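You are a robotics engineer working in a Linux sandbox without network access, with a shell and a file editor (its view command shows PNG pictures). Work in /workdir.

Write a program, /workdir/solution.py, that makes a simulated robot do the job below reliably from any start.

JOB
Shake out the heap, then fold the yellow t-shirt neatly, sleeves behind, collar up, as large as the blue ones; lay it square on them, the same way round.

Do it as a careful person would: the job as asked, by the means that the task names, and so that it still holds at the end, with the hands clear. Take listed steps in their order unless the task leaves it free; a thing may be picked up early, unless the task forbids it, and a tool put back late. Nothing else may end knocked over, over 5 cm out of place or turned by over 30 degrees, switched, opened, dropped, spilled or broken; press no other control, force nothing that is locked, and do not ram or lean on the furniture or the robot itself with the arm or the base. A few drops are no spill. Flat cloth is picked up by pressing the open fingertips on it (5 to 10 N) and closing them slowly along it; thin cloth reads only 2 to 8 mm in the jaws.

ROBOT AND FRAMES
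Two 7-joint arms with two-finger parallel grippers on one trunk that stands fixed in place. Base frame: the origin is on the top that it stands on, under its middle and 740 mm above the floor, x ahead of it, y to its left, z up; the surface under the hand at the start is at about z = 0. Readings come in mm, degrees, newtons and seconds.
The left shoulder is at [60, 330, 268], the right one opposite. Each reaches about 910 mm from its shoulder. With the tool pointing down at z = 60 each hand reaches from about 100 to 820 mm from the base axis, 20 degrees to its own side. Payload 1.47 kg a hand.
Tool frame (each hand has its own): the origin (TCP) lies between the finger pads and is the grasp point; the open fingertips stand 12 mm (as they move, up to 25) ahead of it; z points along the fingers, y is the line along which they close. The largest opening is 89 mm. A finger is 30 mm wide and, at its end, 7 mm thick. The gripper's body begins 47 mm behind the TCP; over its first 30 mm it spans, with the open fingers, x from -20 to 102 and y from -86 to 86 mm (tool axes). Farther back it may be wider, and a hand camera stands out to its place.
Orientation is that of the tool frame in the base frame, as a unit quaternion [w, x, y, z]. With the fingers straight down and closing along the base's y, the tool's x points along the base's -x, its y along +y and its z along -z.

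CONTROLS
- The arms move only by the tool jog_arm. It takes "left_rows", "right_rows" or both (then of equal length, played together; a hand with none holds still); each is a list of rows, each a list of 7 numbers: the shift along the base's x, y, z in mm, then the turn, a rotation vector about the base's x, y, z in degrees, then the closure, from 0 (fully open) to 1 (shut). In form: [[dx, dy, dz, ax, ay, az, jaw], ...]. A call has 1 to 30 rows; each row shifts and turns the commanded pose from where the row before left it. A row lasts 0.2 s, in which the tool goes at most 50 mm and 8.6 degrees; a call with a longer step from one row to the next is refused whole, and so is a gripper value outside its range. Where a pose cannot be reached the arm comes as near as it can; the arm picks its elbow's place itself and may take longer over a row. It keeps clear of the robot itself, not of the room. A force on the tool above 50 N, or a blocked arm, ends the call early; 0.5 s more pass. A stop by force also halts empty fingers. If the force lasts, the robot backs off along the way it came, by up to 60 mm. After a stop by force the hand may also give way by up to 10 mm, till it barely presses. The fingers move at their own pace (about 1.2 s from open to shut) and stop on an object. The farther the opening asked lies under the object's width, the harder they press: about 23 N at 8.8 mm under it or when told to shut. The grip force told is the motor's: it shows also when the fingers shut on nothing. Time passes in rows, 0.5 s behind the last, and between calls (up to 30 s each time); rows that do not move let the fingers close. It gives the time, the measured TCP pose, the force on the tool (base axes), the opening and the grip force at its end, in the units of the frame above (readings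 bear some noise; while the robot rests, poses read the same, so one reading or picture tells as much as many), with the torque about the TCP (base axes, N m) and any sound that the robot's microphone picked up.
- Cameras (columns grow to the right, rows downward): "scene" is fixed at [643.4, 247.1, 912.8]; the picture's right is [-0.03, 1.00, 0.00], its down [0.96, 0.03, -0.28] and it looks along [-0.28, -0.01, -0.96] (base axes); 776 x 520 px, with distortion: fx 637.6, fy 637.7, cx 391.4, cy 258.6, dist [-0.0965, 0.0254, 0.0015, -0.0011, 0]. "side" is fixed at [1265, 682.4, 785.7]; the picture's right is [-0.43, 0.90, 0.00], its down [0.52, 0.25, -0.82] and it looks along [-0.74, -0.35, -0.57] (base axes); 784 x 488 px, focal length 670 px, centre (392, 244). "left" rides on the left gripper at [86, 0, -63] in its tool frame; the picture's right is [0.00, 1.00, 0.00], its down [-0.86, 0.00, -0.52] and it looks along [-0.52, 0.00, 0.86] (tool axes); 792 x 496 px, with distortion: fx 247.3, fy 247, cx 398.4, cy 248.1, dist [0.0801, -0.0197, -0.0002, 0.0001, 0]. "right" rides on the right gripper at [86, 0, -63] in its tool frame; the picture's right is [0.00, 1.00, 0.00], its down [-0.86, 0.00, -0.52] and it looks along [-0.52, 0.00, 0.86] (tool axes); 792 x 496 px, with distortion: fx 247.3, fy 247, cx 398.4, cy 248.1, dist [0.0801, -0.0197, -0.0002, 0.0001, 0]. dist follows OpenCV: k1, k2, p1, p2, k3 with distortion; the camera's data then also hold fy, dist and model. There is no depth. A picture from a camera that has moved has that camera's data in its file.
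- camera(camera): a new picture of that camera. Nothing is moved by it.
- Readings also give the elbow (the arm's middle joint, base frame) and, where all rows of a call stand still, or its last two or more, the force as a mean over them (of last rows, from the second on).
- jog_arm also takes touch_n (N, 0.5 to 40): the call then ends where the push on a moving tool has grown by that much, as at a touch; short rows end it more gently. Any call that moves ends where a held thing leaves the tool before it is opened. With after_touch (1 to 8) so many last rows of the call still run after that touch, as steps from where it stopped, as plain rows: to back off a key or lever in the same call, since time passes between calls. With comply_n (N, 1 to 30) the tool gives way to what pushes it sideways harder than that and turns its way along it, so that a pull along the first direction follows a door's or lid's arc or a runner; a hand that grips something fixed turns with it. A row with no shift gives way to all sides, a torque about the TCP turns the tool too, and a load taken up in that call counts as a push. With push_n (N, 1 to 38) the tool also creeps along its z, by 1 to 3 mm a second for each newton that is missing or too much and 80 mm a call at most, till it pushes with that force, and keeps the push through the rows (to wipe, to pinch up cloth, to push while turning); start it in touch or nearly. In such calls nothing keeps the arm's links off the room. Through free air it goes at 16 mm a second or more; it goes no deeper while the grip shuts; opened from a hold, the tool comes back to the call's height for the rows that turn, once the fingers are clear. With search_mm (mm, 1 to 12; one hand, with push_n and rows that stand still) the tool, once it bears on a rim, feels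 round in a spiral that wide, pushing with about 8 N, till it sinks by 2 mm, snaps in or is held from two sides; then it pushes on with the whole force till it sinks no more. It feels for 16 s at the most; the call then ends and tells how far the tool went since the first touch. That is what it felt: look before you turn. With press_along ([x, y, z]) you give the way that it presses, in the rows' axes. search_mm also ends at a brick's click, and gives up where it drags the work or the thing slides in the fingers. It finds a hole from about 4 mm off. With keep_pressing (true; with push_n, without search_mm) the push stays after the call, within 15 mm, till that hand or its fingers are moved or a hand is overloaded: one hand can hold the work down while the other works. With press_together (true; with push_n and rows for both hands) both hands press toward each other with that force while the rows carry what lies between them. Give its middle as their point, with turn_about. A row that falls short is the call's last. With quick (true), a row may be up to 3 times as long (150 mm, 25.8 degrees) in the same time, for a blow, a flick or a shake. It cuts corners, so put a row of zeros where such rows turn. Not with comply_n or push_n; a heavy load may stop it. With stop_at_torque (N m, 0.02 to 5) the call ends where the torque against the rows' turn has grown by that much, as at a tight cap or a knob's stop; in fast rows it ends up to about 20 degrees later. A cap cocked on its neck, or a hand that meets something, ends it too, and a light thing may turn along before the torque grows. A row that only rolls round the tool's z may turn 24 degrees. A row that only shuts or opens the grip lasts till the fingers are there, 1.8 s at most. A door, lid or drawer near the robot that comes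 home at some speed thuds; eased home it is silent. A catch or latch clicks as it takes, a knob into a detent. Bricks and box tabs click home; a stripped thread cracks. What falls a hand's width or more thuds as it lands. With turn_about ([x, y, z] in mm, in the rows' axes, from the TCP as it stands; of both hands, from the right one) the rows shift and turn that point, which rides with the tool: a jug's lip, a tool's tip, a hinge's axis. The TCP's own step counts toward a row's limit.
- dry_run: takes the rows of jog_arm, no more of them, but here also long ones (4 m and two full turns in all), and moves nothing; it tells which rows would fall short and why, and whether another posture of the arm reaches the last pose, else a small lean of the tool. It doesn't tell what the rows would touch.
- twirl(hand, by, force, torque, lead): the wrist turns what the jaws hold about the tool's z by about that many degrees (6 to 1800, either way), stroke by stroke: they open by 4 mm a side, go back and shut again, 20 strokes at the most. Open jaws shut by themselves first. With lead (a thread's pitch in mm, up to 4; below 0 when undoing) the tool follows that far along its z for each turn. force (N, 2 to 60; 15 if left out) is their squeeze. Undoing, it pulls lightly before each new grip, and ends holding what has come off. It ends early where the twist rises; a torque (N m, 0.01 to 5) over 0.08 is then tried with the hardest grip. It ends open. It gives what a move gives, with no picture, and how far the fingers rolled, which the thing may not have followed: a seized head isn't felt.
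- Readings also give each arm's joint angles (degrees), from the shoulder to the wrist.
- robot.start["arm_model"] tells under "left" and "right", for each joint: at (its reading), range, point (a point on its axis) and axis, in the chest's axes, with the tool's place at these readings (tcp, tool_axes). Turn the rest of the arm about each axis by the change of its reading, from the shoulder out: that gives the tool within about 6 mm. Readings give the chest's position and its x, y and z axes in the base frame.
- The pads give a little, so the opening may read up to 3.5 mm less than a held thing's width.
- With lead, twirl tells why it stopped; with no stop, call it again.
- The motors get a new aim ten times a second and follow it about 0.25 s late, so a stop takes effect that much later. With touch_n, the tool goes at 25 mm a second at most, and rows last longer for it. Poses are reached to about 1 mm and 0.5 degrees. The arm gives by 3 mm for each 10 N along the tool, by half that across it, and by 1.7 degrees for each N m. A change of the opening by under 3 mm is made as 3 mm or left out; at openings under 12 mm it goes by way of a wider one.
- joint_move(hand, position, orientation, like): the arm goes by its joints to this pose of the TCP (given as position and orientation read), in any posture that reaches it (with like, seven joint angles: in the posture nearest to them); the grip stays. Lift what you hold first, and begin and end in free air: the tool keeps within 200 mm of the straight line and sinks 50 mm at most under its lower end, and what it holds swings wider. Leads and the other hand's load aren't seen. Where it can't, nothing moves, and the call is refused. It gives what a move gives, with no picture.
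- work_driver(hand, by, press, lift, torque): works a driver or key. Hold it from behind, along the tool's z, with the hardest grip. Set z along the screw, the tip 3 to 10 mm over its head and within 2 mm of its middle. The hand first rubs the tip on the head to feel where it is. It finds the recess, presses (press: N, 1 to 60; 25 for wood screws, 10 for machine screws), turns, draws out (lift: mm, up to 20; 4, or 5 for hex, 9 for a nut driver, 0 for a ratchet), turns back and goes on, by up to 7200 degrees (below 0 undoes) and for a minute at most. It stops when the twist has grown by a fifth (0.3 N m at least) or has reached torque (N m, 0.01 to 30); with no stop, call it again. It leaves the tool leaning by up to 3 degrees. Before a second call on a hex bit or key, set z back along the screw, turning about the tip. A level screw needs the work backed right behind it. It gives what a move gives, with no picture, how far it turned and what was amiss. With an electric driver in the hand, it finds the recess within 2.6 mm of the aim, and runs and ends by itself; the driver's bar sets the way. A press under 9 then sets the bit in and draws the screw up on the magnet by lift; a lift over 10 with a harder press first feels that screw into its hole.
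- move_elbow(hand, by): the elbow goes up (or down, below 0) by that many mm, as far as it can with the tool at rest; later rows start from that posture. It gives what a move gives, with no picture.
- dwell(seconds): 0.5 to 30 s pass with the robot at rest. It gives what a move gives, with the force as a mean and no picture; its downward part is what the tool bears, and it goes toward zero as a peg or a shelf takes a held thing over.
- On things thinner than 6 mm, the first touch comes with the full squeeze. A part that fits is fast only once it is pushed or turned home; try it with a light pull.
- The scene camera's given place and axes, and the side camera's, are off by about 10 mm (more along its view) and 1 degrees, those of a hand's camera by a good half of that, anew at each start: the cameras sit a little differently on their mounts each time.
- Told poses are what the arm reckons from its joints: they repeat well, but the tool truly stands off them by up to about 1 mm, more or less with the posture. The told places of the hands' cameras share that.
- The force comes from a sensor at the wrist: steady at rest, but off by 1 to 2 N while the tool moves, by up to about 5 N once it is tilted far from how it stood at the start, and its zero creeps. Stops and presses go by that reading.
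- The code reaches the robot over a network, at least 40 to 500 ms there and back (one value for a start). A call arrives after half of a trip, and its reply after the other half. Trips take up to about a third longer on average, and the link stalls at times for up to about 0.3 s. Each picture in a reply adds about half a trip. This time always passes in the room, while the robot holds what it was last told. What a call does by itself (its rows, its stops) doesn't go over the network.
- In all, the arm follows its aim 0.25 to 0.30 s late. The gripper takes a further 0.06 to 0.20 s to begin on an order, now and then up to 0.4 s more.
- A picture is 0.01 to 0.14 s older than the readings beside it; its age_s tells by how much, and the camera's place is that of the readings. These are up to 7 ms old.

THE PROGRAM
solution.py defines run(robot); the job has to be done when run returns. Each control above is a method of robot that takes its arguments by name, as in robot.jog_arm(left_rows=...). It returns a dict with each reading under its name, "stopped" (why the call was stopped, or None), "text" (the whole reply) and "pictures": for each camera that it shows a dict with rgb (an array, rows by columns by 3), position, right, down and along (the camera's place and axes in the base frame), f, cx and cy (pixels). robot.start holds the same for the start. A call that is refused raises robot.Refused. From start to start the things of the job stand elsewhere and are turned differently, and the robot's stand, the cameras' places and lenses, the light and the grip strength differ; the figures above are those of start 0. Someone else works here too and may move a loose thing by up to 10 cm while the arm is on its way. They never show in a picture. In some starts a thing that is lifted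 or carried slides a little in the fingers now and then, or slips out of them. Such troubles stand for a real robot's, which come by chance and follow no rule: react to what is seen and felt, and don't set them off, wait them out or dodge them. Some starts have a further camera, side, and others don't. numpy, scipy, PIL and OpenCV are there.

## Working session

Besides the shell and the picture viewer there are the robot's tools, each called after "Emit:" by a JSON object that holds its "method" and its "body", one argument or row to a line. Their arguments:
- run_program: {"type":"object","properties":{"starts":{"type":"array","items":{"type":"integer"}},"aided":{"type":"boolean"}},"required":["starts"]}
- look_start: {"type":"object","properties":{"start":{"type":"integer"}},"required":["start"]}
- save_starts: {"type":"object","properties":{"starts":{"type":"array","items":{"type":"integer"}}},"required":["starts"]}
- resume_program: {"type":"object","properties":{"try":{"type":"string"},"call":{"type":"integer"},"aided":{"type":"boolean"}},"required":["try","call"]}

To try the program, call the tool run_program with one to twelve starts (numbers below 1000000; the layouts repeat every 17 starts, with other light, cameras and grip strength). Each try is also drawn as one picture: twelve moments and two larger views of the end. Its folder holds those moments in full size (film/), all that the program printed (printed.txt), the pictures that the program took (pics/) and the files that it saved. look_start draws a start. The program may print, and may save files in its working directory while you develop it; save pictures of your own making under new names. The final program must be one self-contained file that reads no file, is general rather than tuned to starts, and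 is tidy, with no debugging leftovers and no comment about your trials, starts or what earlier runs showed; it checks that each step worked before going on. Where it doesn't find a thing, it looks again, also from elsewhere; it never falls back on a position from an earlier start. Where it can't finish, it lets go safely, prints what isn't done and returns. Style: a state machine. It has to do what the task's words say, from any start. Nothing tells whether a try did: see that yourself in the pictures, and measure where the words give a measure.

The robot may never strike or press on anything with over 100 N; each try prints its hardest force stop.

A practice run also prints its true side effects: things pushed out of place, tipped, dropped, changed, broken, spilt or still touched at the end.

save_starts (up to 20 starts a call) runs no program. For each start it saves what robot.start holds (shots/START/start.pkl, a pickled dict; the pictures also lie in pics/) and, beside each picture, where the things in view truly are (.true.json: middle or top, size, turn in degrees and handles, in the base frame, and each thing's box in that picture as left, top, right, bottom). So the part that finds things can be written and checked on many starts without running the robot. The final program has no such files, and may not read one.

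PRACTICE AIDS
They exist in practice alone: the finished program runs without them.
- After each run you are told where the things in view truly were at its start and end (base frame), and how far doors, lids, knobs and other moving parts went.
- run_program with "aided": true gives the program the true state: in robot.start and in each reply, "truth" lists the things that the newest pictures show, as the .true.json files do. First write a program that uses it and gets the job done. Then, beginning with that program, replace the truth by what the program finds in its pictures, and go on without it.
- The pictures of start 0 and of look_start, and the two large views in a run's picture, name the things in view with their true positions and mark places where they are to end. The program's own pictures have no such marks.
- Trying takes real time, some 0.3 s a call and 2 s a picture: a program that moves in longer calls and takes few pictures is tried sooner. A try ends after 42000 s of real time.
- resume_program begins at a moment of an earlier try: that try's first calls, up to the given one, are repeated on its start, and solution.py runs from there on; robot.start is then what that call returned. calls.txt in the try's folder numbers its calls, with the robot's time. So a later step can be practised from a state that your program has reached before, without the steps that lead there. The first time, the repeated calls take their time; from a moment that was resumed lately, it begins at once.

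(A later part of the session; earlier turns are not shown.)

```bash
cd /workdir; cat src/b_arm.py
```

```text
# ---------------------------------------------------------------- the arms and the room

# Spheres round the right arm standing upright: link, place from the shoulder, radius. The left is its mirror image.
LINK_SPHERES = np.array([
    (0, 0, 0, -225, 54), (0, 0, 0, -150, 46), (0, 0, 0, -70, 46), (0, 0, 15, 0, 50),
    (1, 0, 75, 0, 52), (1, 0, 80, 65, 50), (1, 0, 65, 135, 52), (1, 0, 0, 155, 48),
    (2, 10, 0, 225, 48), (2, 52, 15, 293, 48), (2, 52, -30, 293, 48),
    (3, 52, -80, 293, 48), (3, 15, -80, 345, 48), (3, -25, -60, 390, 48), (3, -25, 0, 400, 47),
    (4, -25, 0, 470, 44), (4, -25, -50, 555, 40), (4, -25, -55, 635, 42),
    (5, -25, 0, 635, 45), (5, -101, 0, 625, 48), (5, -101, 0, 700, 46)], float)
# A hand's place is that of its shut fingertips, this far ahead of the TCP.
TIP = 25.0
# Spheres round the gripper and its camera, in tool axes from the fingertips.
TOOL_SPHERES = np.array([(0, 0, -155, 52), (0, 0, -110, 48), (0, 52, -73, 30), (0, -52, -73, 30),
                         (86, 0, -88, 24), (-45, 0, -115, 25), (0, 0, -35, 22)], float)
RADII = np.r_[LINK_SPHERES[:, 4], TOOL_SPHERES[:, 3]]
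SHOULDER, WRIST, GRIPPER = 8, 17, len(LINK_SPHERES)   # where these parts end or begin among the spheres
FLOOR_GRACE = np.r_[[999] * SHOULDER, [12] * (GRIPPER - SHOULDER), 12, 12, 32, 32, 12, 12, 999]
POLE = [((0, 0, 0), (0, 0, 60), 50), ((45, 0, 100), (-100, 0, 100), 32),
        ((-5, 0, 120), (-160, 0, 780), 24), ((-110, -25, 825), (-110, 25, 825), 75)]
STRAIGHT_ELBOW = 26.0
ROOMY = 40.0        # a gap that leaves room to spare
OWN_MARGIN = 12.0   # the controller keeps a hand farther from its own column than it must
TUCKED = np.array([0, -42, 0, 156, 0, 66, 0])     # joint angles with the arm drawn in
TABLE_LENGTH, TABLE_DEPTH = 1446.0, 816.0
SHELF_DEPTH, SHELF_HEIGHT, SHELF_MARGIN, WALL_MARGIN = 300.0, 678.0, 30.0, 20.0


class Arm:
    """Kinematics of one arm, for many postures at once (radians)."""

    def __init__(self, model, chest, mirrored):
        self.at = np.radians(model["at"])
        self.limits = np.radians(model["range"])
        self.points = np.array(model["point"]) + chest
        self.axes = unit(model["axis"])
        self.base = at_height(self.points[0], 0)
        self.tool = Rotation.from_matrix(np.array(model["tool_axes"]).T).as_matrix()
        self.tip = np.array(model["tcp"]) + chest + TIP * self.tool[:, 2]
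        self.cross = np.array([np.cross(np.eye(3), a) for a in self.axes])
        self.cross2 = self.cross @ self.cross
        turns, shifts = self.chain(np.zeros((1, 7)))
        link = LINK_SPHERES[:, 0].astype(int)
        upright = self.points[0] + LINK_SPHERES[:, 1:4] * [1, -1 if mirrored else 1, 1]
        self.link = np.r_[link, np.full(len(TOOL_SPHERES), 6)]
        self.centres = np.r_[np.einsum("sab,sa->sb", turns[0, link], upright - shifts[0, link]),
                             self.tip + TOOL_SPHERES[:, :3] @ self.tool.T]

    def chain(self, q):
        d = (q - self.at)[..., None, None]
        turns = np.eye(3) + np.sin(d) * self.cross + (1 - np.cos(d)) * self.cross2
        shifts = self.points[..., None] - turns @ self.points[..., None]
        for j in range(1, 7):
            shifts[:, j] = shifts[:, j - 1] + turns[:, j - 1] @ shifts[:, j]
            turns[:, j] = turns[:, j - 1] @ turns[:, j]
        return turns, shifts[..., 0]

    def pose(self, q):
        turns, shifts = self.chain(q)
        return turns[:, 6] @ self.tip + shifts[:, 6], turns[:, 6] @ self.tool

    def spheres(self, q):
        turns, shifts = self.chain(q)
        return np.einsum("nsab,sb->nsa", turns[:, self.link], self.centres) + shifts[:, self.link]

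    def plainness(self, q):
        """Above 0 where a joint move can be trusted to end in the posture: the wrist is well ahead of the first axis."""
        wrist = self.spheres(q)[:, WRIST + 1] - self.base
        return np.minimum(200 * (q[:, 1] + 1), (wrist * heading(np.degrees(q[:, 0] * self.axes[0, 2]))).sum(1) - 110)

    def plain(self, q):
        return self.plainness(q) > 0

    def confine(self, room):
        """An arm that stands too near a wall to turn past it keeps to the side that it is on."""
        q = np.tile(np.radians(TUCKED), (70, 1))
        q[:, 0] = np.linspace(*self.limits[0], len(q))
        gaps = (room.from_walls(self.spheres(q)) - RADII).min(1)
        if gaps.min() < -50:
            self.limits[0, int(q[gaps.argmin(), 0] > self.at[0])] = q[gaps.argmin(), 0]

    def follow(self, q, position, frame, steps):
        """Go toward tool poses with the least joint motion, as the arm's controller does. Also gives the miss."""
        for _ in range(steps):
            turns, shifts = self.chain(q)
            tip = turns[:, 6] @ self.tip + shifts[:, 6]
            axes = (turns @ self.axes[..., None])[..., 0]
            levers = tip[:, None] - (turns @ self.points[..., None])[..., 0] - shifts
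            jacobian = np.concatenate([np.cross(axes, levers), 200 * axes], 2)
            m = frame @ np.swapaxes(turns[:, 6] @ self.tool, 1, 2)
            twist = np.stack([m[:, 2, 1] - m[:, 1, 2], m[:, 0, 2] - m[:, 2, 0], m[:, 1, 0] - m[:, 0, 1]], 1) / 2
            angle = np.arctan2(norm(twist), (np.einsum("nii->n", m) - 1) / 2)
            error = np.c_[position - tip, 200 * unit(twist) * angle[:, None]]
            gram = np.swapaxes(jacobian, 1, 2) @ jacobian + 30 * np.eye(6)
            dq = (jacobian @ np.linalg.solve(gram, error[..., None]))[..., 0]
            dq *= np.minimum(1, 0.5 / np.maximum(np.abs(dq).max(1), 1e-9))[:, None]
            q = np.clip(q + dq, self.limits[:, 0], self.limits[:, 1])
        return q, norm(error)

    def postures(self, position, frame, swivel):
        """An elbow-up posture for each tool pose, with the elbow swung out by about so much. Also gives the miss."""
        wrist = position - 272 * frame[:, :, 2] - self.points[0]
        around = np.arctan2(wrist[:, 1], wrist[:, 0])
        reach = np.clip(norm(wrist) - 50, 120, 620)
        hand = self.axes[0, 2]
        q = np.zeros((len(position), 7))
        q[:, 2] = swivel
        q[:, 0] = hand * around - 0.7 * q[:, 2]
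        q[:, 0] -= 2 * np.pi * np.round((q[:, 0] - self.limits[0].mean()) / (2 * np.pi))
        q[:, 3] = 0.4 + np.arccos((reach ** 2 - 298 ** 2 - 351 ** 2) / (2 * 298 * 351))
        q[:, 1] = np.arctan2(norm(wrist[:, :2]), wrist[:, 2]) - 0.5 * q[:, 3]
        q[:, 5] = np.pi - q[:, 1] - q[:, 3]
        twist = turn_between(self.pose(q)[1], frame)
        q[:, 6] = -hand * twist[:, 2]
        return self.follow(np.clip(q, self.limits[:, 0], self.limits[:, 1]), position, frame, 14)


class Room:
    """The table, with a wall and shelves along one side, a wall at one end and a fan off the other."""

    def __init__(self, angle, end, wall):
        self.pile = None
        self.place(angle, end, wall)

    def place(self, angle, end, wall):
        self.axes = np.array([heading(angle), heading(angle + 90), UP])   # to the free end, to the wall, up
        self.end, self.wall = end, wall
        self.table = Box([end - TABLE_LENGTH / 2, wall - TABLE_DEPTH / 2, 0] @ self.axes, angle, (TABLE_DEPTH, TABLE_LENGTH))

    def on_table(self, points):
        """How far inside the table's outline the points lie."""
        u, v = points @ self.axes[0] - self.end, points @ self.axes[1] - self.wall
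        return np.minimum(np.minimum(-u, u + TABLE_LENGTH), np.minimum(-v, v + TABLE_DEPTH))

    def from_walls(self, points):
        return np.minimum(self.wall - points @ self.axes[1], points @ self.axes[0] - self.end + TABLE_LENGTH)

    def ground(self, points):
        """The height at which cloth would lie at these points: it drapes down from the pile."""
        if self.pile is None:
            return 0 * points[..., 0]
        return self.pile.height * np.clip(0.85 - self.pile.outside(points) / 50, 0, 1)

    def gaps(self, centres):
        """The gap between each sphere of an arm and the nearest fixed thing."""
        u, v, z = np.moveaxis(centres @ self.axes.T - [self.end, self.wall, 0], -1, 0)
        beside, below = np.maximum(-SHELF_DEPTH - v, 0), np.maximum(SHELF_HEIGHT - z, 0)
        shelf = np.sqrt(beside ** 2 + below ** 2 + np.maximum(u - 10, 0) ** 2)
        along = np.maximum(np.minimum(np.abs(u + 215), np.abs(u + TABLE_LENGTH - 215)) - 25, 0)
        bracket = np.sqrt(along ** 2 + np.maximum(-255 - v, 0) ** 2 + np.maximum(SHELF_HEIGHT - 25 - z, 0) ** 2)
        fan = np.sqrt((u - 470) ** 2 + (v + 420) ** 2 + (z - 250) ** 2) - 260
        gap = np.minimum.reduce([shelf - SHELF_MARGIN, bracket - SHELF_MARGIN / 2, fan, self.from_walls(centres) - WALL_MARGIN])
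        for a, b, radius in POLE:
            gap = np.minimum(gap, segment_distance(centres, a, b) - radius)
        floor = np.hypot(z - self.ground(centres), np.minimum(self.on_table(centres), 0))
        return np.minimum(gap, floor + FLOOR_GRACE) - RADII


def sphere_gaps(a, a_radii, b, b_radii):
    """For each sphere of a, the gap to the nearest of b."""
    squares = (a * a).sum(-1)[..., None] + (b * b).sum(-1)[..., None, :] - 2 * a @ np.swapaxes(b, -1, -2)
    return (np.sqrt(np.maximum(squares, 0)) - b_radii).min(-1) - a_radii


def winding(centres):
    """How far an arm with these spheres is wound round the pole."""
    x, y, z = np.moveaxis(centres, -1, 0)
    return np.unwrap(np.arctan2(y, x + 0.235 * np.maximum(z - 100, 0)))[..., -1]


def sag(frame, opening):
    """How far the lowest corner of the fingertips of a leaning hand lies under their middle."""
    return np.abs(frame[..., 2, :2]) @ [15, opening / 2 + 4]


def easy_lean(away):
    """How far the tool had best lean outward at points this far from its arm's foot: more where high or far."""
    radius, z = norm(away[..., :2]), away[..., 2]
    return np.maximum(np.clip((z - 200) * 0.22, 0, 75) * np.clip((radius - 220) / 250, 0, 1),
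                      np.clip((np.hypot(radius, 0.5 * z) - 660) * 0.27, 0, 70))


class Planner:
    """Finds postures and paths that keep the arms off the room, the pole and each other."""

    def __init__(self, arms, room):
        self.arms, self.room = arms, room
        for arm in arms.values():
            arm.confine(room)
        self.rng = np.random.default_rng(0)
        self.known = collections.defaultdict(list)      # the settings of courses found so far, by their length
        # What stays of an arm wherever it is moved aside: its column and the room round its shoulder.
        rank = np.arange(len(RADII))
        column = np.where(rank[:, None] < 4, UP * (45 + 70 * rank[:, None]),
                          55 * heading(60.0 * rank) + UP * (270 + 60 * ((rank[:, None] - 4) // 6)))
        self.columns = {hand: arm.base + column for hand, arm in arms.items()}
        # What hanging cloth has to pass: x, y and radius of the feet, the pole and the bar on it.
        self.posts = np.array([(*arm.base[:2], 52) for arm in arms.values()] + [(0, 0, 46), (-70, 0, 36)])

    def gaps(self, centres, others=None):
        """The gaps from an arm's spheres to the room, to its own shoulder and to the other arm's spheres."""
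        own = sphere_gaps(centres[..., WRIST:, :], RADII[WRIST:], centres[..., :SHOULDER + 1, :], RADII[:SHOULDER + 1])
        between = [] if others is None else [sphere_gaps(centres, RADII, others, RADII)]
        return np.concatenate([self.room.gaps(centres)[..., 4:], own - OWN_MARGIN, *between], -1)

    def clearance(self, hand, q, others=None):
        return self.gaps(self.arms[hand].spheres(q), others).min(-1)

    def faults(self, hand, q, miss, gaps):
        """What is amiss in each posture: 0 where there is room to spare, over 3 where it will not do."""
        limits = self.arms[hand].limits
        spare = np.degrees(np.minimum(q - limits[:, 0], limits[:, 1] - q))
        spare[..., 3] = np.minimum(spare[..., 3], (np.degrees(q[..., 3]) - STRAIGHT_ELBOW) / 2)
        return np.maximum(np.concatenate([(ROOMY - gaps) / 9, (10 - spare) / 2.5, miss[..., None] / 3 - 1], -1), 0)

    def strain(self, hand, q, miss, others=None):
        """Under 1 for a posture with room to spare, over 10 for one that will not do."""
        return self.faults(hand, q, miss, self.gaps(self.arms[hand].spheres(q), others)).max(-1) ** 2

    def tucked(self, hand):
        """A posture with the arm drawn in and turned to where it has room."""
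        q = np.radians(TUCKED + self.rng.normal(size=(12, 7)) * [50, 5, 5, 4, 5, 10, 30])
        return q[(self.clearance(hand, q, self.columns[other(hand)]) + 99 * self.arms[hand].plain(q)).argmax()]

    def route(self, hand, start, goal, others, floor):
        """Postures that lead from start to goal by straight joint moves, the hand staying above floor.
        Among the postures tried on the way are some with the arm tucked in, to turn past the pole."""
        arm = self.arms[hand]
        ends = np.array([start, goal])
        at_ends = self.clearance(hand, ends, others)
        floor = min(floor, arm.pose(ends)[0][:, 2].min() - 15)

        def roomy(q):
            """Only near a tight start or goal may the arm be as tight as there."""
            least = (at_ends - 3 + 25 * np.abs(q[:, None] - ends).max(2)).min(1)
            return self.clearance(hand, q, others) > np.minimum(least, 25)

        def free(a, b):
            q = (a[:, None] + np.linspace(0, 1, 22)[:, None] * (b - a)[:, None]).reshape(-1, 7)
            ok = roomy(q) & (arm.pose(q)[0][:, 2] > floor)
            return ok.reshape(len(a), -1).all(1)

        if free(ends[:1], ends[1:])[0]:
            return [goal]
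        trees = [[[start]], [[goal]]]
        for attempt in range(14):
            mix = self.rng.uniform(-0.1, 1.1, size=(150, 7))
            via = start + mix * (goal - start) + self.rng.normal(size=(150, 7)) * (0.2 + 0.06 * attempt)
            if attempt:
                via[:60, 1:6] = np.radians(TUCKED[1:6] + self.rng.normal(size=(60, 5)) * [12, 12, 9, 15, 20])
                via[:30, 0] = ends[np.arange(30) % 2, 0] + 0.15 * self.rng.normal(size=30)
            via = np.clip(via, arm.limits[:, 0] + 0.1, arm.limits[:, 1] - 0.1)
            via = via[roomy(via) & arm.plain(via)]
            if not len(via):
                continue
            links = []
            for tree in trees:
                tips = np.array([branch[-1] for branch in tree])
                nearest = np.abs(via[:, None] - tips).max(2).argmin(1)
                links.append((nearest, free(tips[nearest], via)))
            both = np.flatnonzero(links[0][1] & links[1][1])
            if len(both):
                paths = [trees[0][links[0][0][i]] + [via[i]] + trees[1][links[1][0][i]][::-1] for i in both]
                path = min(paths, key=lambda path: np.abs(np.diff(path, axis=0)).max(1).sum())
                short = [start]
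                while len(path) > 1:
                    reached = free(np.tile(path[0], (len(path) - 1, 1)), np.array(path[1:]))
                    path = path[1 + max(np.flatnonzero(reached), default=0):]
                    short.append(path[0])
                return short[1:]
            for tree, (nearest, ok) in zip(trees, links):
                tree += [tree[nearest[i]] + [via[i]] for i in np.flatnonzero(ok)[:25]]
        return None


class Key:
    """A key point of a hand's path. The tool points down at a yaw and leans along a level vector, in degrees.
    The planner may add as much turn about the tool's x (roll), y (pitch) and z (swing) as given, and may shift
    the hands together along x, y and z and turn them about their middle by as much as they may roam.
    A key that leaves no turn open gets what the key before it gets."""

    def __init__(self, position, yaw, loose=(0, 0, 0), lean=0 * UP, roam=(0, 0, 0, 0)):
        self.position, self.yaw = np.array(position, float), float(yaw)
        self.loose, self.lean, self.roam = loose, lean, roam

    def frame(self):
        return tool_down(self.yaw, norm(self.lean), bearing(self.lean))


def between_keys(places, frames, stages):
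    """Poses part of the way from key to key: stage 2.5 is midway between keys 2 and 3."""
    key = np.minimum(np.asarray(stages).astype(int), places.shape[-2] - 2)
    share = (stages - key)[..., None]
    turn = turn_between(frames[..., key, :, :], frames[..., key + 1, :, :])
    return ((1 - share) * places[..., key, :] + share * places[..., key + 1, :], spin(share * turn) @ frames[..., key, :, :])


class Course:
    """The way of one hand or both along their keys. What the keys leave open is settled by numbers from -1 to 1:
    for each hand the swivel of its elbow at the start and its turns at each key, then the roaming at each key."""

    def __init__(self, planner, keys):
        self.planner, self.hands = planner, list(keys)
        self.places, self.yaws, self.loose, self.wanted = (
            {hand: np.array([part(key) for key in keys[hand]], float) for hand in keys}
            for part in (lambda key: key.position, lambda key: key.yaw, lambda key: key.loose, Key.frame))
        self.roam = np.array([key.roam for key in keys[self.hands[0]]], float)
        self.count = count = len(self.roam)
        self.leads = np.maximum.accumulate(np.arange(count) * self.loose[self.hands[0]].any(1))
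        self.play = np.concatenate([np.r_[1, self.loose[hand].ravel()] for hand in keys] + [self.roam.ravel()])
        self.owners = np.r_[np.tile(np.r_[0, np.repeat(range(count), 3)], len(keys)), np.repeat(range(count), 4)]
        index = np.arange(len(self.play))
        self.numbers = {hand: np.r_[index[k * (1 + 3 * count):][:1 + 3 * count], index[-4 * count:]] for k, hand in enumerate(keys)}
        legs = np.max([np.maximum(norm(np.diff(self.places[hand], axis=0)) / 70, np.abs(np.diff(self.yaws[hand])) / 20)
                       for hand in keys], 0)
        self.stages = np.r_[0, np.concatenate([key + np.linspace(0, 1, int(leg) + 2)[1:] for key, leg in enumerate(legs)])]
        self.begun = None       # the arms' postures at the first of the stages, once they are on their way
        self.grips = self.settled = self.postures = self.strain = self.cost = None

    def key_poses(self, hand, numbers):
        turns = (numbers[:, 1:1 + 3 * self.count].reshape(-1, self.count, 3) * self.loose[hand])[:, self.leads]
        roams = (numbers[:, -4 * self.count:].reshape(-1, self.count, 4) * self.roam)[:, self.leads]
        axes = np.radians(turns[..., None, :]) * tool_down(self.yaws[hand])
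        both = spin(np.radians(roams[..., 3:]) * UP)
        frames = both @ spin(axes[..., 2]) @ spin(axes[..., 0] + axes[..., 1]) @ self.wanted[hand]
        middle = np.mean(list(self.places.values()), 0)
        places = middle + roams[..., :3] + (both @ (self.places[hand] - middle)[..., None])[..., 0]
        return places + sag(frames, 0.0)[..., None] * UP, frames

    def poses(self, stage):
        """Each hand's place and frame at a key, or part of the way on to the next."""
        keys = {hand: self.key_poses(hand, self.settled[None, self.numbers[hand]]) for hand in self.hands}
        return {hand: between_keys(places[0], frames[0], np.float64(stage)) for hand, (places, frames) in keys.items()}

    def widen(self, change, first=0):
        """Move the hands' keys from the first on apart by so much."""
        line = unit((self.places["left"] - self.places["right"]) * [1, 1, 0])
        line[:first] = 0
        self.places = {hand: self.places[hand] + side * change / 2 * line for hand, side in zip(HANDS, (1, -1))}

    def correct(self, shifts, keys):
        """Shift so many of each hand's keys. The later ones only follow the change of the span."""
        if len(shifts) == 2:
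            self.widen((shifts["left"] - shifts["right"]) @ unit(self.places["left"][1] - self.places["right"][1]), keys)
        for hand, shift in shifts.items():
            self.places[hand][:keys] += shift

    def track(self, hand, numbers):
        """One arm's postures, spheres and faults at all stages, and what else is not to its liking."""
        planner, arm = self.planner, self.planner.arms[hand]
        places, frames = self.key_poses(hand, numbers)
        if self.begun:
            q, miss = np.tile(self.begun[hand], (len(numbers), 1)), np.zeros(len(numbers))
            places[:, int(self.stages[0])], frames[:, int(self.stages[0])] = arm.pose(q)
        else:
            q, miss = arm.postures(places[:, 0], frames[:, 0], 1.3 * numbers[:, 0])
            miss = np.maximum(miss, 13 - 0.4 * arm.plainness(q))
        places, frames = between_keys(places, frames, self.stages)
        steps = [(q, miss)]
        for stage in range(1, len(self.stages)):
            steps.append(arm.follow(steps[-1][0], places[:, stage], frames[:, stage], 3))
        q, miss = (np.stack(part, 1) for part in zip(*steps))
        centres = arm.spheres(q.reshape(-1, 7)).reshape(*miss.shape, -1, 3)
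        miss[:, 1:] += 40 * np.maximum.accumulate(np.abs(np.diff(winding(centres))) > np.pi, 1)
        gaps = planner.gaps(centres, planner.columns[other(hand)] if len(self.hands) == 1 else None)
        angles = np.degrees(q)
        # The controller is hard to foretell with the elbow shut or swung far out, or with the wrist straight.
        unsure = np.maximum(np.c_[angles[..., 3] - 145, np.abs(angles[..., 2]) - 75, 25 - np.abs(angles[..., 5])], 0) / 20
        dislikes = np.c_[unsure, 0.8 * np.diff(q, axis=1).reshape(len(q), -1), 0.5 * numbers]
        return q, centres, planner.faults(hand, q, miss, gaps).reshape(len(q), -1), dislikes

    def judge(self, settings):
        """For many settings of the numbers: the residuals of each arm and of the pair, the strain and the postures."""
        faults, dislikes, postures, centres = {}, {}, {}, {}
        for hand in self.hands:
            numbers, back = np.unique(settings[:, self.numbers[hand]], axis=0, return_inverse=True)
            postures[hand], centres[hand], faults[hand], dislikes[hand] = (part[back.ravel()] for part in self.track(hand, numbers))
        if len(self.hands) == 2:
            left, right = centres["left"], centres["right"]
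            cloth = left[..., -1:, :2] + np.linspace(0, 1, 6)[:, None] * (right - left)[..., -1:, :2]
            gaps = np.concatenate([sphere_gaps(left, RADII, right, RADII),
                                   sphere_gaps(cloth, -20, self.planner.posts[:, :2], self.planner.posts[:, 2])], -1)
            faults["pair"] = np.maximum(ROOMY - gaps, 0).reshape(len(gaps), -1) / 9
        residuals = {part: np.c_[0.6 * amiss ** 1.5, dislikes.get(part, amiss[:, :0])] for part, amiss in faults.items()}
        return residuals, np.max([amiss.max(1) for amiss in faults.values()], 0) ** 2, postures

    def choose(self, settings):
        """Keep the best of these settings."""
        residuals, strains, postures = self.judge(settings)
        costs = sum((part ** 2).sum(1) for part in residuals.values())
        best = costs.argmin()
        self.settled, self.strain, self.cost = settings[best], strains[best], costs[best]
        self.postures = {hand: postures[hand][best] for hand in self.hands}

    def draft(self, count=64):
        """Settle the numbers roughly: draw some round an easy lean, and pair the best of each hand.
        Those of earlier courses are tried too."""
        rng, settings = self.planner.rng, np.zeros((count, len(self.play)))
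        for hand in self.hands:
            away, loose = self.places[hand] - self.planner.arms[hand].base, np.maximum(self.loose[hand], 1)
            easy = np.einsum("kab,ka->kb", tool_down(self.yaws[hand]), easy_lean(away)[:, None] * heading(bearing(away) - 90))
            drift = (0.85 * rng.normal(size=(count, 1, 3)) + 0.35 * rng.normal(size=(count, self.count, 3))) * np.linspace(0, 1.5, count)[:, None, None]
            turns = np.clip(easy / loose, -1, 1) + 0.5 * drift * np.minimum(loose, 50) / loose
            settings[:, self.numbers[hand][:1 + turns[0].size]] = np.c_[0.45 * rng.normal(size=count), turns.reshape(count, -1)]
        settings = np.clip(settings, -1, 1) * (self.play > 0)
        residuals, pairs = self.judge(settings)[0], np.zeros((7 ** len(self.hands), len(self.play)))
        for hand, ranks in zip(self.hands, np.indices([7] * len(self.hands))):
            best = np.argsort((residuals[hand] ** 2).sum(1))[ranks.ravel()]
            pairs[:, self.numbers[hand]] = settings[best][:, self.numbers[hand]]
        self.choose(np.array([*pairs, *self.planner.known[len(self.play)][-12:]]) * (self.play > 0))
        return self

    def polish(self, rounds=14):
        """Improve the numbers by damped least squares."""
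        nudges = 0.02 * np.eye(len(self.play))[self.play > 0]
        for done in range(rounds):
            cost, now = self.cost, self.settled
            residuals = np.concatenate(list(self.judge(np.r_[[now], now + nudges])[0].values()), 1)
            slopes = residuals[1:] - residuals[0]
            pull = -slopes @ residuals[0]
            free = np.sign(pull) * now[self.play > 0] < 1
            gram = slopes[free] @ slopes[free].T
            steps = [np.linalg.solve(gram + damping * np.eye(len(gram)), pull[free]) @ nudges[free]
                     for damping in 2e-5 * max(cost, 10) * 4.0 ** np.arange(-1, 6)]
            self.choose(np.clip(now + np.r_[[0 * now], steps], -1, 1))
            if self.cost > cost - max(0.04 * cost, 0.4) or (self.strain > 14 and self.cost * (self.cost / cost) ** (rounds - done) > 600):
                break
        return self

    def prove(self):
        """Tells whether the course also holds between its stages."""
        self.stages = np.interp(np.arange(2 * len(self.stages) - 1) / 2, np.arange(len(self.stages)), self.stages)
        planned, cost = self.strain, self.cost
        self.choose(self.settled[None])
        if self.strain > max(planned + 1.5, 5):
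            self.polish(4)
        self.cost = cost + 2 * (self.strain - planned)
        return self.strain < 10

    def go_on(self, key, postures):
        """Reckon the rest of the way anew from the arms' true postures at a key. Tells whether it can be done."""
        self.begun, self.stages, self.play = postures, self.stages[self.stages >= key], self.play * (self.owners > key)
        planned = self.strain
        self.choose(self.settled[None])
        if self.strain > max(planned + 1.5, 5):
            self.polish(5)
        return self.strain < 14
```

```bash
cd /workdir; cat src/c_body.py src/e_moves.py
```

```text
# ---------------------------------------------------------------- the controls

WIDEST = 89.0
CAMERA_PLACE = np.array([86.0, 0.0, -63.0 - TIP])
CAMERA_AXES = np.array([[0, 1, 0], [-0.857, 0, -0.515], [-0.515, 0, 0.857]])
# The outline of an open finger as its hand's camera sees it, from the middle of its pad.
FINGER_OUTLINE = np.array([(-14.8, 0.4, -18), (-14.8, 0.4, 12), (14.8, 0.4, 12), (14.8, 8.3, 12), (14.8, 8.5, -4)])


def camera_shift(view, opening):
    """How far a hand's camera sits off its told place, in its own axes, by where the dark fingers show."""
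    corners = FINGER_OUTLINE + [0, opening / 2, -TIP]
    points = np.concatenate([np.linspace(a, b, 8)[1:-1] for a, b in zip(corners, corners[1:])])
    along = np.repeat(np.diff(corners, axis=0), 6, 0)
    local = (np.r_[points, points * [1, -1, 1]] - CAMERA_PLACE) @ CAMERA_AXES.T
    outward = unit(np.cross(np.r_[along, -along * [1, -1, 1]] @ CAMERA_AXES.T, local))
    shade, shift = np.log(view.rgb.mean(2, dtype=np.float32) + 10), np.zeros(3)
    for step, reach in ((2.5, 2.5), (0.8, 1.0), (0.25, 0.6)):
        shifts = shift + step * np.array(list(itertools.product(range(-7, 8), repeat=3)))
        smooth = cv2.GaussianBlur(shade, (0, 0), reach)
        beside, on = (cv2.remap(smooth, view.pixels(local - shifts[:, None] + d * outward), None, cv2.INTER_LINEAR)
                      for d in (reach, -reach))
        contrast = np.tanh(beside - on).mean(1)
        shift = shifts[contrast.argmax()]
    return shift * (contrast.max() > 0.3)


def each(value, hand):
    return value[hand] if isinstance(value, dict) else value


class Body:
    """The robot's controls with its newest readings."""

    def __init__(self, robot):
        self.robot, self.now = robot, robot.start
        chest = np.array(robot.start["chest position"], float)
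        self.arms = {hand: Arm(robot.start["arm_model"][hand], chest, hand == "left") for hand in HANDS}
        self.opening = {hand: WIDEST for hand in HANDS}
        self.camera_shifts = {hand: camera_shift(View(robot.start["pictures"][hand]), robot.start[hand + "_width"])
                              for hand in HANDS}

    def call(self, control, **arguments):
        self.now = getattr(self.robot, control)(**arguments)
        return self.now

    def look(self, camera):
        view = View(self.robot.camera(camera=camera)["pictures"][camera])
        view.position += self.camera_shifts.get(camera, np.zeros(3)) @ view.axes
        return view

    def pose(self, hand):
        w, x, y, z = self.now[hand + "_orientation"]
        frame = Rotation.from_quat([x, y, z, w]).as_matrix()
        return self.now[hand + "_position"] + TIP * frame[:, 2], frame

    def posture(self, hand):
        return np.radians(self.now[hand + "_joint angles"])

    def spheres(self, hand):
        return self.arms[hand].spheres(self.posture(hand)[None])[0]

    def width(self, hand):
        return self.now[hand + "_width"]

    def swing(self, hand, goal, splits=3):
        """Go straight by the joints to a posture, in pieces that keep the tool near a straight line."""
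        start = self.posture(hand)
        if np.abs(goal - start).max() < 0.02:
            return
        steps = np.linspace(0, 1, 13)[:, None]
        path, frames = self.arms[hand].pose(start + steps * (goal - start))
        direct = (segment_distance(path, path[0], path[-1]).max() < 150
                  and path[:, 2].min() > min(path[0, 2], path[-1, 2]) - 35)
        if (direct or not splits) and self.arms[hand].plain(goal[None])[0]:
            x, y, z, w = Rotation.from_matrix(frames[-1]).as_quat()
            with contextlib.suppress(self.robot.Refused):
                reply = self.call("joint_move", hand=hand, position=(path[-1] - TIP * frames[-1, :, 2]).tolist(),
                                  orientation=[float(w), float(x), float(y), float(z)],
                                  like=np.degrees(goal).tolist())
                if reply["stopped"]:
                    raise Trouble(f"the {hand} arm was stopped: {reply['stopped']}")
                return
        if not splits:
            Rows(self, [hand]).to({hand: (path[-1], frames[-1])}).play()
            return
        self.swing(hand, (start + goal) / 2, splits - 1)
        if np.abs(self.posture(hand) - (start + goal) / 2).max() < 0.2:
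            self.swing(hand, goal, splits - 1)


class Rows:
    """Rows for one hand or both, built from poses and then played."""

    def __init__(self, body, hands):
        self.body = body
        self.poses = {hand: body.pose(hand) for hand in hands}
        self.opening = {hand: body.opening[hand] for hand in hands}
        self.rows = {hand: [] for hand in hands}

    def to(self, poses, speed=240.0, opening=None, least=1):
        """Go to the poses at a speed in mm/s, the jaws going evenly to an opening, or each to its own."""
        shifts = {hand: place - self.poses[hand][0] - TIP * (frame - self.poses[hand][1])[:, 2]
                  for hand, (place, frame) in poses.items()}
        turns = {hand: np.degrees(turn_between(self.poses[hand][1], poses[hand][1])) for hand in poses}
        count = max(least, *(int(np.ceil(max(norm(shifts[hand]) * 5 / speed, norm(turns[hand]) / max(8.2, speed / 30))))
                             for hand in poses))
        for hand in poses:
            goal = self.opening[hand] if opening is None else each(opening, hand)
            for gap in np.linspace(self.opening[hand], goal, count + 1)[1:]:
                self.rows[hand].append(np.r_[shifts[hand] / count, turns[hand] / count, 1 - gap / WIDEST])
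            self.poses[hand], self.opening[hand] = poses[hand], goal
        return self

    def by(self, shift, speed=240.0, opening=None, least=1):
        """Shift all hands alike, or each by its own shift."""
        return self.to({hand: (place + each(shift, hand), frame) for hand, (place, frame) in self.poses.items()},
                       speed, opening, least)

    def along(self, course, stages, speeds):
        for stage, speed in zip(stages, np.broadcast_to(speeds, len(stages))):
            self.to(course.poses(stage), speed)
        return self

    def rest(self, count):
        return self.by(np.zeros(3), least=count)

    def shortfall(self):
        """By how many mm the robot foresees that the rows would fall short."""
        with contextlib.suppress(self.body.robot.Refused):
            reply = self.body.robot.dry_run(**{hand + "_rows": np.array(rows).tolist() for hand, rows in self.rows.items()})
            return max(map(float, re.findall(r"short by ([\d.]+) mm", reply["text"])), default=0)
        return 0

    def play(self, **options):
        rows = {hand: np.array(rows) for hand, rows in self.rows.items()}
        aims = {hand: np.array(self.body.now[hand + "_position"]) for hand in rows}
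        for first in range(0, len(next(iter(rows.values()))), 30):
            part = {hand: rows[hand][first:first + 30] for hand in rows}
            if any(norm(r[:, :3]).max() > 49.9 or norm(r[:, 3:6]).max() > 8.5 for r in part.values()):
                options["quick"] = True
            reply = self.body.call("jog_arm", **{hand + "_rows": part[hand].tolist() for hand in part}, **options)
            for hand in part:
                reached = part[hand][-1, 6] == part[hand][0, 6] or not reply["stopped"]
                self.body.opening[hand] = (1 - part[hand][-1, 6]) * WIDEST if reached else self.body.width(hand)
            if "left the tool" in (reply["stopped"] or ""):
                raise Slip("the cloth has slipped out of a hand")
            if reply["stopped"] and "touch_n" not in options:
                raise Trouble(f"the move was stopped: {reply['stopped']}")
            if reply["stopped"]:
                return
            for hand in part:
                aims[hand] = aims[hand] + part[hand][:, :3].sum(0)
                if "push_n" not in options and norm(reply[hand + "_position"] - aims[hand]) > 45:
                    raise Trouble(f"the {hand} hand did not get where it was sent")


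# ---------------------------------------------------------------- moving the hands

PINCH_FORCE, TAUT = 5.0, 3.0
GIVE = 12.0                 # the hands come this much nearer again once the cloth is taut
HANDLING = 12.0             # the cost of having to take the shirt once more
DEPTH = 11.0                # how far inside an edge the middle of the jaws is set
HOVER = 105.0
STEEPEST = 54.0             # the most that the tool may lean in a pinch


class Reach:
    """A coarse table of how hard it is for a hand to be at a place, with its best lean."""
    LEVELS = np.array([5, 140, 280, 420, 560, 700])
    LINE = np.arange(-960, 961, 40.0)

    def __init__(self, planner, hand):
        arm = planner.arms[hand]
        self.base = arm.base
        cells = np.stack(np.meshgrid(self.LINE, self.LINE, self.LEVELS, indexing="ij"), -1)
        near = (norm(cells[..., :2]) < 960) & (planner.room.on_table(cells + arm.base) > -330)
        away = cells[near]
        costs = np.full(len(away), 40.0)
        for extra, swivel in ((0, 0), (25, 0), (-25, 0), (0, 0.6), (0, -0.6), (0, 1.1), (0, -1.1)):
            hard = (costs > 2) & (norm(away) < (850 if swivel else 1200))
            low, around = away[hard, 2] < 100, bearing(away[hard])
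            lean = np.minimum(easy_lean(away[hard]) + extra, np.where(low, STEEPEST, 90))
            q, miss = arm.postures(away[hard] + arm.base, tool_down(around, lean, around), swivel)
            strain = planner.strain(hand, q, miss, planner.columns[other(hand)])
            costs[hard] = np.minimum(costs[hard], strain + (lean / np.where(low, 25, 70)) ** 2 + 2 * swivel ** 2)
        self.costs = np.full(near.shape, 40.0)
        self.costs[near] = np.minimum(costs + (np.maximum(240 - norm(away[:, :2]), 0) / 55) ** 2, 40)

    def cost(self, points):
        x, y, z = np.moveaxis(points - self.base, -1, 0)
        index = [(x - self.LINE[0]) / 40, (y - self.LINE[0]) / 40, np.interp(z, self.LEVELS, range(len(self.LEVELS)))]
        return ndi.map_coordinates(self.costs, np.reshape(index, (3, -1)), order=1, mode="nearest").reshape(x.shape)

    def path_cost(self, paths):
        """The worst cost along paths (..., stages, 3); the arm cannot sweep through the pole."""
        away = paths - self.base
        beside, beyond = away @ np.cross(UP, -self.base) > 0, away @ unit(-self.base) > norm(self.base) - 40
        swept = (beside[..., 1:] != beside[..., :-1]) & (beyond[..., 1:] | beyond[..., :-1])
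        return self.cost(paths).max(-1) + 40 * swept.any(-1)

    def bones(self, points):
        """Roughly where the arm is, from the upper arm to the gripper, with its hand at these points."""
        away, shoulder = points - self.base, self.base + 268 * UP
        lean = np.radians(easy_lean(away))[..., None]
        back = np.cos(lean) * UP - np.sin(lean) * unit(away * [1, 1, 0])
        wrist = points + 272 * back
        span = wrist - shoulder
        rise = np.sqrt(np.maximum(345 ** 2 - norm(span) ** 2 / 4, 0))[..., None]
        elbow = shoulder + 0.46 * span + rise * unit(UP - unit(span) * unit(span)[..., 2:])
        return np.stack([(shoulder + elbow) / 2, elbow, (2 * elbow + wrist) / 3, (elbow + 2 * wrist) / 3, wrist,
                         points + 170 * back, points + 70 * back], -2)


class Grip:
    """A grasp of an edge with all its layers: one finger stands on the cloth and stays there,
    the other is set down beside the cloth and sweeps the edge against the first."""

    def __init__(self, edge, outward, depth=DEPTH, play=15.0):
        self.outward, self.opening, self.play = unit(at_height(outward, 0)), 2 * depth + 12, play
        self.middle = edge - depth * self.outward
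        self.held = self.middle - 0.4 * self.opening * self.outward

    def yaws(self, base):
        """The tool's yaws that close the jaws across the edge, the easier first. A tool that has to lean
        far must close across its lean instead, so that both fingers touch."""
        radial = bearing(self.held - base)
        turn = wrap(2 * (bearing(self.outward) + 90 - radial)) / 2
        allowed = np.interp(easy_lean(self.middle - base), [3, 15, 35], [90, 45, 12])
        if allowed < 90:
            return [radial + np.clip(turn, -allowed, allowed)]
        return [radial + turn, radial + turn - np.copysign(180, turn)]

    def keys(self, yaw, base):
        pitch = min(22 + easy_lean(self.middle - base), STEEPEST)
        lean = -6 * (self.outward @ heading(yaw + 90)) * heading(yaw + 90)
        return [Key(self.middle + UP * HOVER, yaw, (12, pitch + 10, self.play + 10), lean),
                Key(self.middle, yaw, (0, pitch, self.play), lean)]


def lean_apart(keys):
    """Where two hands come close, point their fingers toward each other so that the wrists have room."""
    for rank, pair in enumerate(zip(*keys.values()) if len(keys) == 2 else ()):
        for key, partner in (pair, pair[::-1]):
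            toward = (partner.position - key.position) * [1, 1, 0]
            lean = np.clip((230 - norm(toward)) / 5, 0, 18) * unit(toward)
            key.lean = key.lean + ((lean @ heading(key.yaw)) * heading(key.yaw) if rank == 1 else lean)
    return keys


Lookout = collections.namedtuple("Lookout", "cost hand posture eye seen")


class Handler:
    """Moves the hands about, looks with them, pinches cloth and lets it go."""

    def __init__(self, body, room):
        self.body, self.room = body, room
        self.planner, self.edges = Planner(body.arms, room), TableEdges(room)
        self.rng = self.planner.rng
        self.reach = {hand: Reach(self.planner, hand) for hand in HANDS}
        self.bases = {hand: arm.base for hand, arm in body.arms.items()}
        self.tried = []         # the grips that the hands have set out for since the last pinch

    def free(self, points, over_edge=0.0, over_pile=0.0):
        """How far the points lie from the walls and the robot's feet, and from the table's edges and the pile,
        which they may overlap by so much."""
        gaps = [norm(points[..., :2] - post[:2]) - post[2] - 12 for post in self.planner.posts[:3]]
        return np.minimum.reduce(gaps + [self.room.from_walls(points), self.room.on_table(points) + over_edge,
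                                         self.room.pile.outside(points) + over_pile])

    def footing(self, points):
        """How far the points lie from where the fingers find nothing level to press on."""
        return np.minimum(self.free(points, 0, 500), np.abs(self.room.pile.outside(points)))

    def pair_cost(self, left, right):
        """How hard it is for the two hands to go along these paths (..., stages, 3) without the arms meeting."""
        cost = np.array(self.reach["left"].path_cost(left) + self.reach["right"].path_cost(right))
        near = cost < 40
        left, right = self.reach["left"].bones(left[near]), self.reach["right"].bones(right[near])
        cost[near] += (np.maximum(175 - sphere_gaps(left, 0, right, 0).min((1, 2)), 0) / 20) ** 2
< truncated lines 284-318 >
...teps
        raise Trouble("there is no free way for the arms")

    def travel(self, goals):
        """Bring empty hands to these postures, planning anew where an arm comes out otherwise than asked."""
        goals = {**{hand: self.body.posture(hand) for hand in HANDS}, **goals}
        for _ in range(4):
            for hand, posture in self.steps(goals):
                self.body.swing(hand, posture)
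                arrived = posture is goals[hand] or np.array_equal(posture, goals[hand])
                if arrived:
                    goals[hand] = self.body.posture(hand)
                if np.abs(self.body.posture(hand) - posture).max() > 0.2:
                    break
            else:
                return
        raise Trouble("the arms do not take the postures asked")

    def resting(self, hand, count):
        """Postures in which an empty hand may wait, its present one first, and their misses."""
        arm, rng = self.body.arms[hand], self.rng
        around = rng.uniform(-150, 150, count)
        places = arm.base + heading(around) * rng.uniform(220, 500, (count, 1)) + UP * rng.uniform(180, 310, (count, 1))
        q, miss = arm.postures(places, tool_down(around + rng.uniform(-60, 60, count)), rng.normal(0, 0.3, count))
        miss += 99 * ~arm.plain(q)
        q[0], miss[0] = self.body.posture(hand), 0
        return q, miss

    def aside(self, hand, postures, carrying=True):
        """A posture for an idle hand, clear of the other arm in these postures and of what hangs from it; or None."""
        arm, now = self.body.arms[hand], self.body.posture(hand)
        q, miss = self.resting(hand, 250)
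        busy = self.body.arms[other(hand)].spheres(postures)[:, 4:]
        cloth = np.array([at_height(p, z) for p in busy[:, -1] for z in np.arange(0, p[2], 130)])
        centres = arm.spheres(q)[:, 4:]
        gap = sphere_gaps(centres, RADII[4:], busy.reshape(-1, 3), np.tile(RADII[4:], len(busy))).min(1)
        brush = sphere_gaps(centres, RADII[4:], cloth, 0).min(1) if carrying else np.inf
        strain = self.planner.strain(hand, q, miss)
        cost = strain + (np.maximum(70 - gap, 0) / 20) ** 2 + (np.maximum(150 - brush, 0) / 50) ** 2 + self.effort(now, q)
        cost[0] -= 1
        best = cost.argmin()
        return q[best] if gap[best] > 20 and strain[best] < 10 else None

    @staticmethod
    def effort(start, goals):
        """How far the postures are from the start; swinging the whole arm round counts most, above all past the pole."""
        past_pole = (goals[..., 0] + 0.7 * goals[..., 2] > 1.85) != (start[0] + 0.7 * start[2] > 1.85)
        return 0.5 * np.abs(goals - start).max(-1) + 0.8 * (goals[..., 0] - start[0]) ** 2 + 4 * past_pole

    def lookout(self, hand, points, weights, others, watcher=None, plumb=False):
        """A posture in which the hand's camera sees the most of the points, from as steeply above as can be.
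        It is not to hide them from a watcher."""
        arm, count = self.body.arms[hand], 260
        middle = np.average(points, 0, weights + 1e-6)
        size = np.clip(norm(points - middle).max(), 170, 330)
        aside = self.rng.normal(size=(count, 3)) * [130, 130, 0] + (arm.base - middle) * self.rng.uniform(0, 0.7, (count, 1)) ** 2
        eyes = middle + aside * self.rng.uniform(1 - plumb, 1, (count, 1)) ** 3
        eyes[:, 2] = size * self.rng.uniform(1.15, 1.9, count).clip(260 / size, 600 / size) + 60 * plumb
        level = tool_down(bearing(eyes - arm.base) + self.rng.uniform(-130, 130, count))
        aim = unit(middle + self.rng.normal(size=(count, 3)) * [40, 40, 0] - eyes)
        pivot = np.cross(level @ unit([-0.33, 0, 0.94]), aim)
        frames = spin(unit(pivot) * np.arcsin(norm(pivot))[:, None]) @ level
        places = eyes - frames @ CAMERA_PLACE
        q, miss = arm.postures(places, frames, self.rng.normal(0, 0.3, count))
        miss += 99 * ~arm.plain(q)
        if watcher:
            # The second arm may as well stay where it is, or step aside, if it cannot see more.
            q[:40], miss[:40] = self.resting(hand, 40)
            places[:40], frames[:40] = arm.pose(q[:40])
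            eyes = places + frames @ CAMERA_PLACE
        centres = arm.spheres(q)
        local = (points - eyes[:, None]) @ frames @ CAMERA_AXES.T
        seen = (np.abs(local[..., 0]) < 1.35 * local[..., 2]) & (np.abs(local[..., 1]) < 0.9 * local[..., 2])
        seen &= unhidden(eyes, points, own_blinds(centres, places, frames))
        seen &= unhidden(eyes, points, np.r_[POLE_SPHERES, with_radii(others, RADII + 12)])
        steep = np.abs(unit(eyes[:, None] - points)[..., 2])
        strain = self.planner.strain(hand, q, miss, others)
        cost = (strain + 100 * (strain > 5) + 0.5 * self.effort(self.body.posture(hand), q) + 30 * (places[:, 2] < 175)
                + 12 * (1 - seen * steep ** 1.5) @ weights + plumb * (norm((eyes - middle)[:, :2]) / 12 + 40 * (~seen).mean(1)))
        if watcher:
            cost += 40 * (~unhidden(np.tile(watcher.eye, (count, 1)), points, with_radii(centres, RADII + 20))).mean(1)
        best = cost.argmin()
        return Lookout(cost[best], hand, q[best], eyes[best], seen[best])

    def vantage(self, points, plumb=False):
        """The better lookout of the two hands."""
        weights = np.full(len(points), 1 / len(points))
        return min(self.lookout(hand, points, weights, self.planner.columns[other(hand)], plumb=plumb) for hand in HANDS)

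    def view(self, camera):
        """A new picture, with the spheres that may hide things in it."""
        view = self.body.look(camera)
        view.blinds = np.concatenate([POLE_SPHERES] + [
            own_blinds(self.body.spheres(hand), *self.body.pose(hand)) if hand == camera
            else with_radii(self.body.spheres(hand), RADII + 14) for hand in HANDS])
        if camera in HANDS:
            self.edges.add(view)
        return view

    def survey(self, points, vantage=None):
        """Views of the points from both hands and from the scene camera, the best first.
        Where one hand's vantage is given, the other hand only keeps out of its way."""
        points = points[self.rng.permutation(len(points))[:90]]
        for _ in range(5):
            first = vantage or self.vantage(points)
            weights = np.zeros(len(points)) if vantage else (6 - 5 * first.seen) / (6 - 5 * first.seen).sum()
            others = self.body.arms[first.hand].spheres(first.posture[None])[0]
            second = self.lookout(other(first.hand), points, weights, others, first)
            if second.cost < 100:
                self.travel({second.hand: second.posture, first.hand: first.posture})
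                return [self.view(camera) for camera in (first.hand, second.hand, "scene")]
        raise Trouble("the hands find no place to look from")

    # ---- pinching and carrying

    def hands_for(self, grips):
        """Ways to give one grip or two to the hands: the easier first, with its cost."""
        places = np.array([[grip.middle] for grip in grips])
        if len(grips) == 1:
            ways = [(self.reach[hand].path_cost(places[0]), {hand: grips[0]}) for hand in HANDS]
        else:
            ways = zip(self.pair_cost(places, places[::-1]), (dict(zip(HANDS, grips)), dict(zip(HANDS, grips[::-1]))))
        return sorted((way for way in ways if way[0] < 38 and self.failures(way[1]) < 3), key=by_cost)

    def failures(self, grips):
        return sum(all(hand in grips and norm(grips[hand].middle - grip.middle) < 30 for hand, grip in tried.items())
                   for tried in self.tried)

    def plan(self, grips, design):
        """The best course that begins with these grips, or None.
        The design gives the keys after the pinch from a hand's name and its yaw there."""
        drafts = []
        for yaws in itertools.product(*(grip.yaws(self.bases[hand]) for hand, grip in grips.items())):
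            keys = {hand: grips[hand].keys(yaw, self.bases[hand]) + design(hand, yaw) for hand, yaw in zip(grips, yaws)}
            drafts.append(Course(self.planner, lean_apart(keys)).draft())
        drafts.sort(key=lambda course: course.cost)
        for done, course in enumerate(drafts[:3], 1):
            if course.polish().strain < 3 * done:
                break
        for course in sorted(drafts, key=lambda course: course.cost):
            if course.strain < 10 and course.prove():
                course.grips = grips
                self.planner.known[len(course.play)].append(course.settled)
                return course
        return None

    def approach(self, course):
        """Bring the hands to the course's first key, and an idle one out of the way."""
        self.tried.append(course.grips)
        goals = {hand: postures[0] for hand, postures in course.postures.items()}
        if len(goals) == 1:
            hand, = goals
            goals = {other(hand): self.aside(other(hand), course.postures[hand]), **goals}
            if goals[other(hand)] is None:
                raise Trouble("there is no place for the idle arm")
        self.travel(goals)
        self.check_course(course, 0)
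        if Rows(self.body, course.hands).along(course, range(1, course.count), 1e5).shortfall() > 12:
            raise Trouble("the robot foresees that its arms would fall short")

    def go_on(self, course, key):
        return course.go_on(key, {hand: self.body.posture(hand) for hand in course.hands})

    def check_course(self, course, key):
        if not self.go_on(course, key):
            raise Trouble("the arms cannot go on from the postures they took")

    def pinch(self, course):
        """Come down to the course's second key, press lightly and shut the jaws."""
        grips, self.tried = course.grips, []
        down, openings = course.poses(1), {hand: grip.opening for hand, grip in grips.items()}
        near = {hand: (place + (sag(frame, openings[hand]) - sag(frame, 8.0)) * UP, frame)
                for hand, (place, frame) in down.items()}
        above = {hand: (place + 25 * UP, frame) for hand, (place, frame) in near.items()}
        Rows(self.body, grips).to(above, 150, openings, 3).to(near, 125).play()
        inward = {hand: frame[:, 1] * (frame[:, 1] @ (grips[hand].held - grips[hand].middle)) * [1, 1, 0]
                  for hand, (_, frame) in down.items()}
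        Rows(self.body, grips).rest(3).by(inward, opening=0.0).play(push_n=PINCH_FORCE, press_along=[0, 0, -1])

    def holding(self, least=1.0):
        """The hands that have at least so much cloth between shut jaws."""
        return [hand for hand in HANDS if self.body.opening[hand] < 1 and self.body.width(hand) > least]

    def carry(self, course, stages, speeds, homeward=False):
        """Go through stages of the course. If the cloth slips from one hand, the other lays it down all the same:
        at the course's end or, if homeward, where it was taken. Arms that get stuck take it back too."""
        held = self.holding()
        try:
            Rows(self.body, course.hands).along(course, stages, speeds).play()
            if self.holding() != held:
                raise Slip("the cloth is no longer in the jaws")
        except Trouble as trouble:
            if self.holding():
                homeward = homeward or not isinstance(trouble, Slip)
                now = min(np.arange(1, max(stages) + 0.1, 0.25), key=lambda stage: sum(
                    norm(place - self.body.pose(hand)[0]) for hand, (place, _) in course.poses(stage).items()))
                rest = [now, *(range(int(now), 1, -1) if homeward else range(int(now) + 1, course.count - 2))]
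                Rows(self.body, course.hands).along(course, rest, 300).play()
                self.let_go(course, *((0.8, 0) if homeward else ()))
            raise

    def stretch(self, course, key):
        """Move the hands apart to a key's span, or till the cloth is taut, and narrow the rest of the course by as much.
        If the arms cannot go on so close together, one of them lets go."""
        wanted, rows = course.poses(key), Rows(self.body, HANDS)
        line = wanted["left"][0] - wanted["right"][0]
        ends = {hand: wanted[hand][0] + unit(line) * side * GIVE / 2 for hand, side in zip(HANDS, (1, -1))}
        rows.by({hand: ends[hand] - self.body.pose(hand)[0] for hand in HANDS}, 50).play(touch_n=TAUT)
        short = norm(line) + GIVE - norm(self.body.pose("left")[0] - self.body.pose("right")[0])
        planned, settled = course.places, course.settled
        course.widen(-short)
        if not self.go_on(course, key):
            Rows(self.body, [min(HANDS, key=self.body.width)]).by(0 * UP, opening=40.0).play()
            course.places, course.settled = planned, settled
            Rows(self.body, HANDS).along(course, [key], 200).play()
            self.check_course(course, key)

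    def let_go(self, course, *stages):
        """Open a little, stroke the pinched cloth flat on the way to the last key but one, and leave by the last."""
        stroke, leave = (course.poses(stage) for stage in stages or (course.count - 2, course.count - 1))
        gap = max(self.body.width(hand) for hand in course.hands) + 20
        rise = {hand: (sag(frame, gap + 6) - sag(frame, 0) + 0.5) * UP for hand, (_, frame) in stroke.items()}
        (Rows(self.body, course.hands).by(rise, opening=gap, least=2)
         .to({hand: (place + rise[hand], frame) for hand, (place, frame) in stroke.items()}, 120)
         .to(leave, 250, WIDEST).play())

    def let_go_anywhere(self):
        """After a trouble: lower what hangs from the hands, open them and rise clear of the table."""
        body = self.body
        busy = [hand for hand in HANDS if body.opening[hand] < WIDEST - 5 or body.pose(hand)[0][2] < HOVER - 15]
        if not busy:
            return
        heights = {hand: body.pose(hand)[0][2] for hand in busy}
        down = {hand: self.vertical(hand, min(HOVER - heights[hand], 0) * bool(self.holding())) + UP for hand in busy}
        Rows(body, busy).by(down).by(2 * UP, opening={hand: max(body.opening[hand], 40) for hand in busy}, least=3).play()
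        up = {hand: self.vertical(hand, max(HOVER + 20 - body.pose(hand)[0][2], 0)) + UP for hand in busy}
        Rows(body, busy).by(up, 150).by(2 * UP, opening=WIDEST, least=2).play()

    def vertical(self, hand, wanted):
        """As much of a shift straight up or down as the arm has room for."""
        arm, others, q = self.body.arms[hand], self.body.spheres(other(hand)), self.body.posture(hand)[None]
        (place, frame), reached = arm.pose(q), 0.0
        allowed = max(self.planner.strain(hand, q, np.zeros(1), others)[0] + 2, 12)
        for shift in np.linspace(0, wanted, 9)[1:]:
            q, miss = arm.follow(q, place + shift * UP, frame, 3)
            if self.planner.strain(hand, q, miss, others)[0] > allowed:
                break
            reached = shift
        return reached * UP
```

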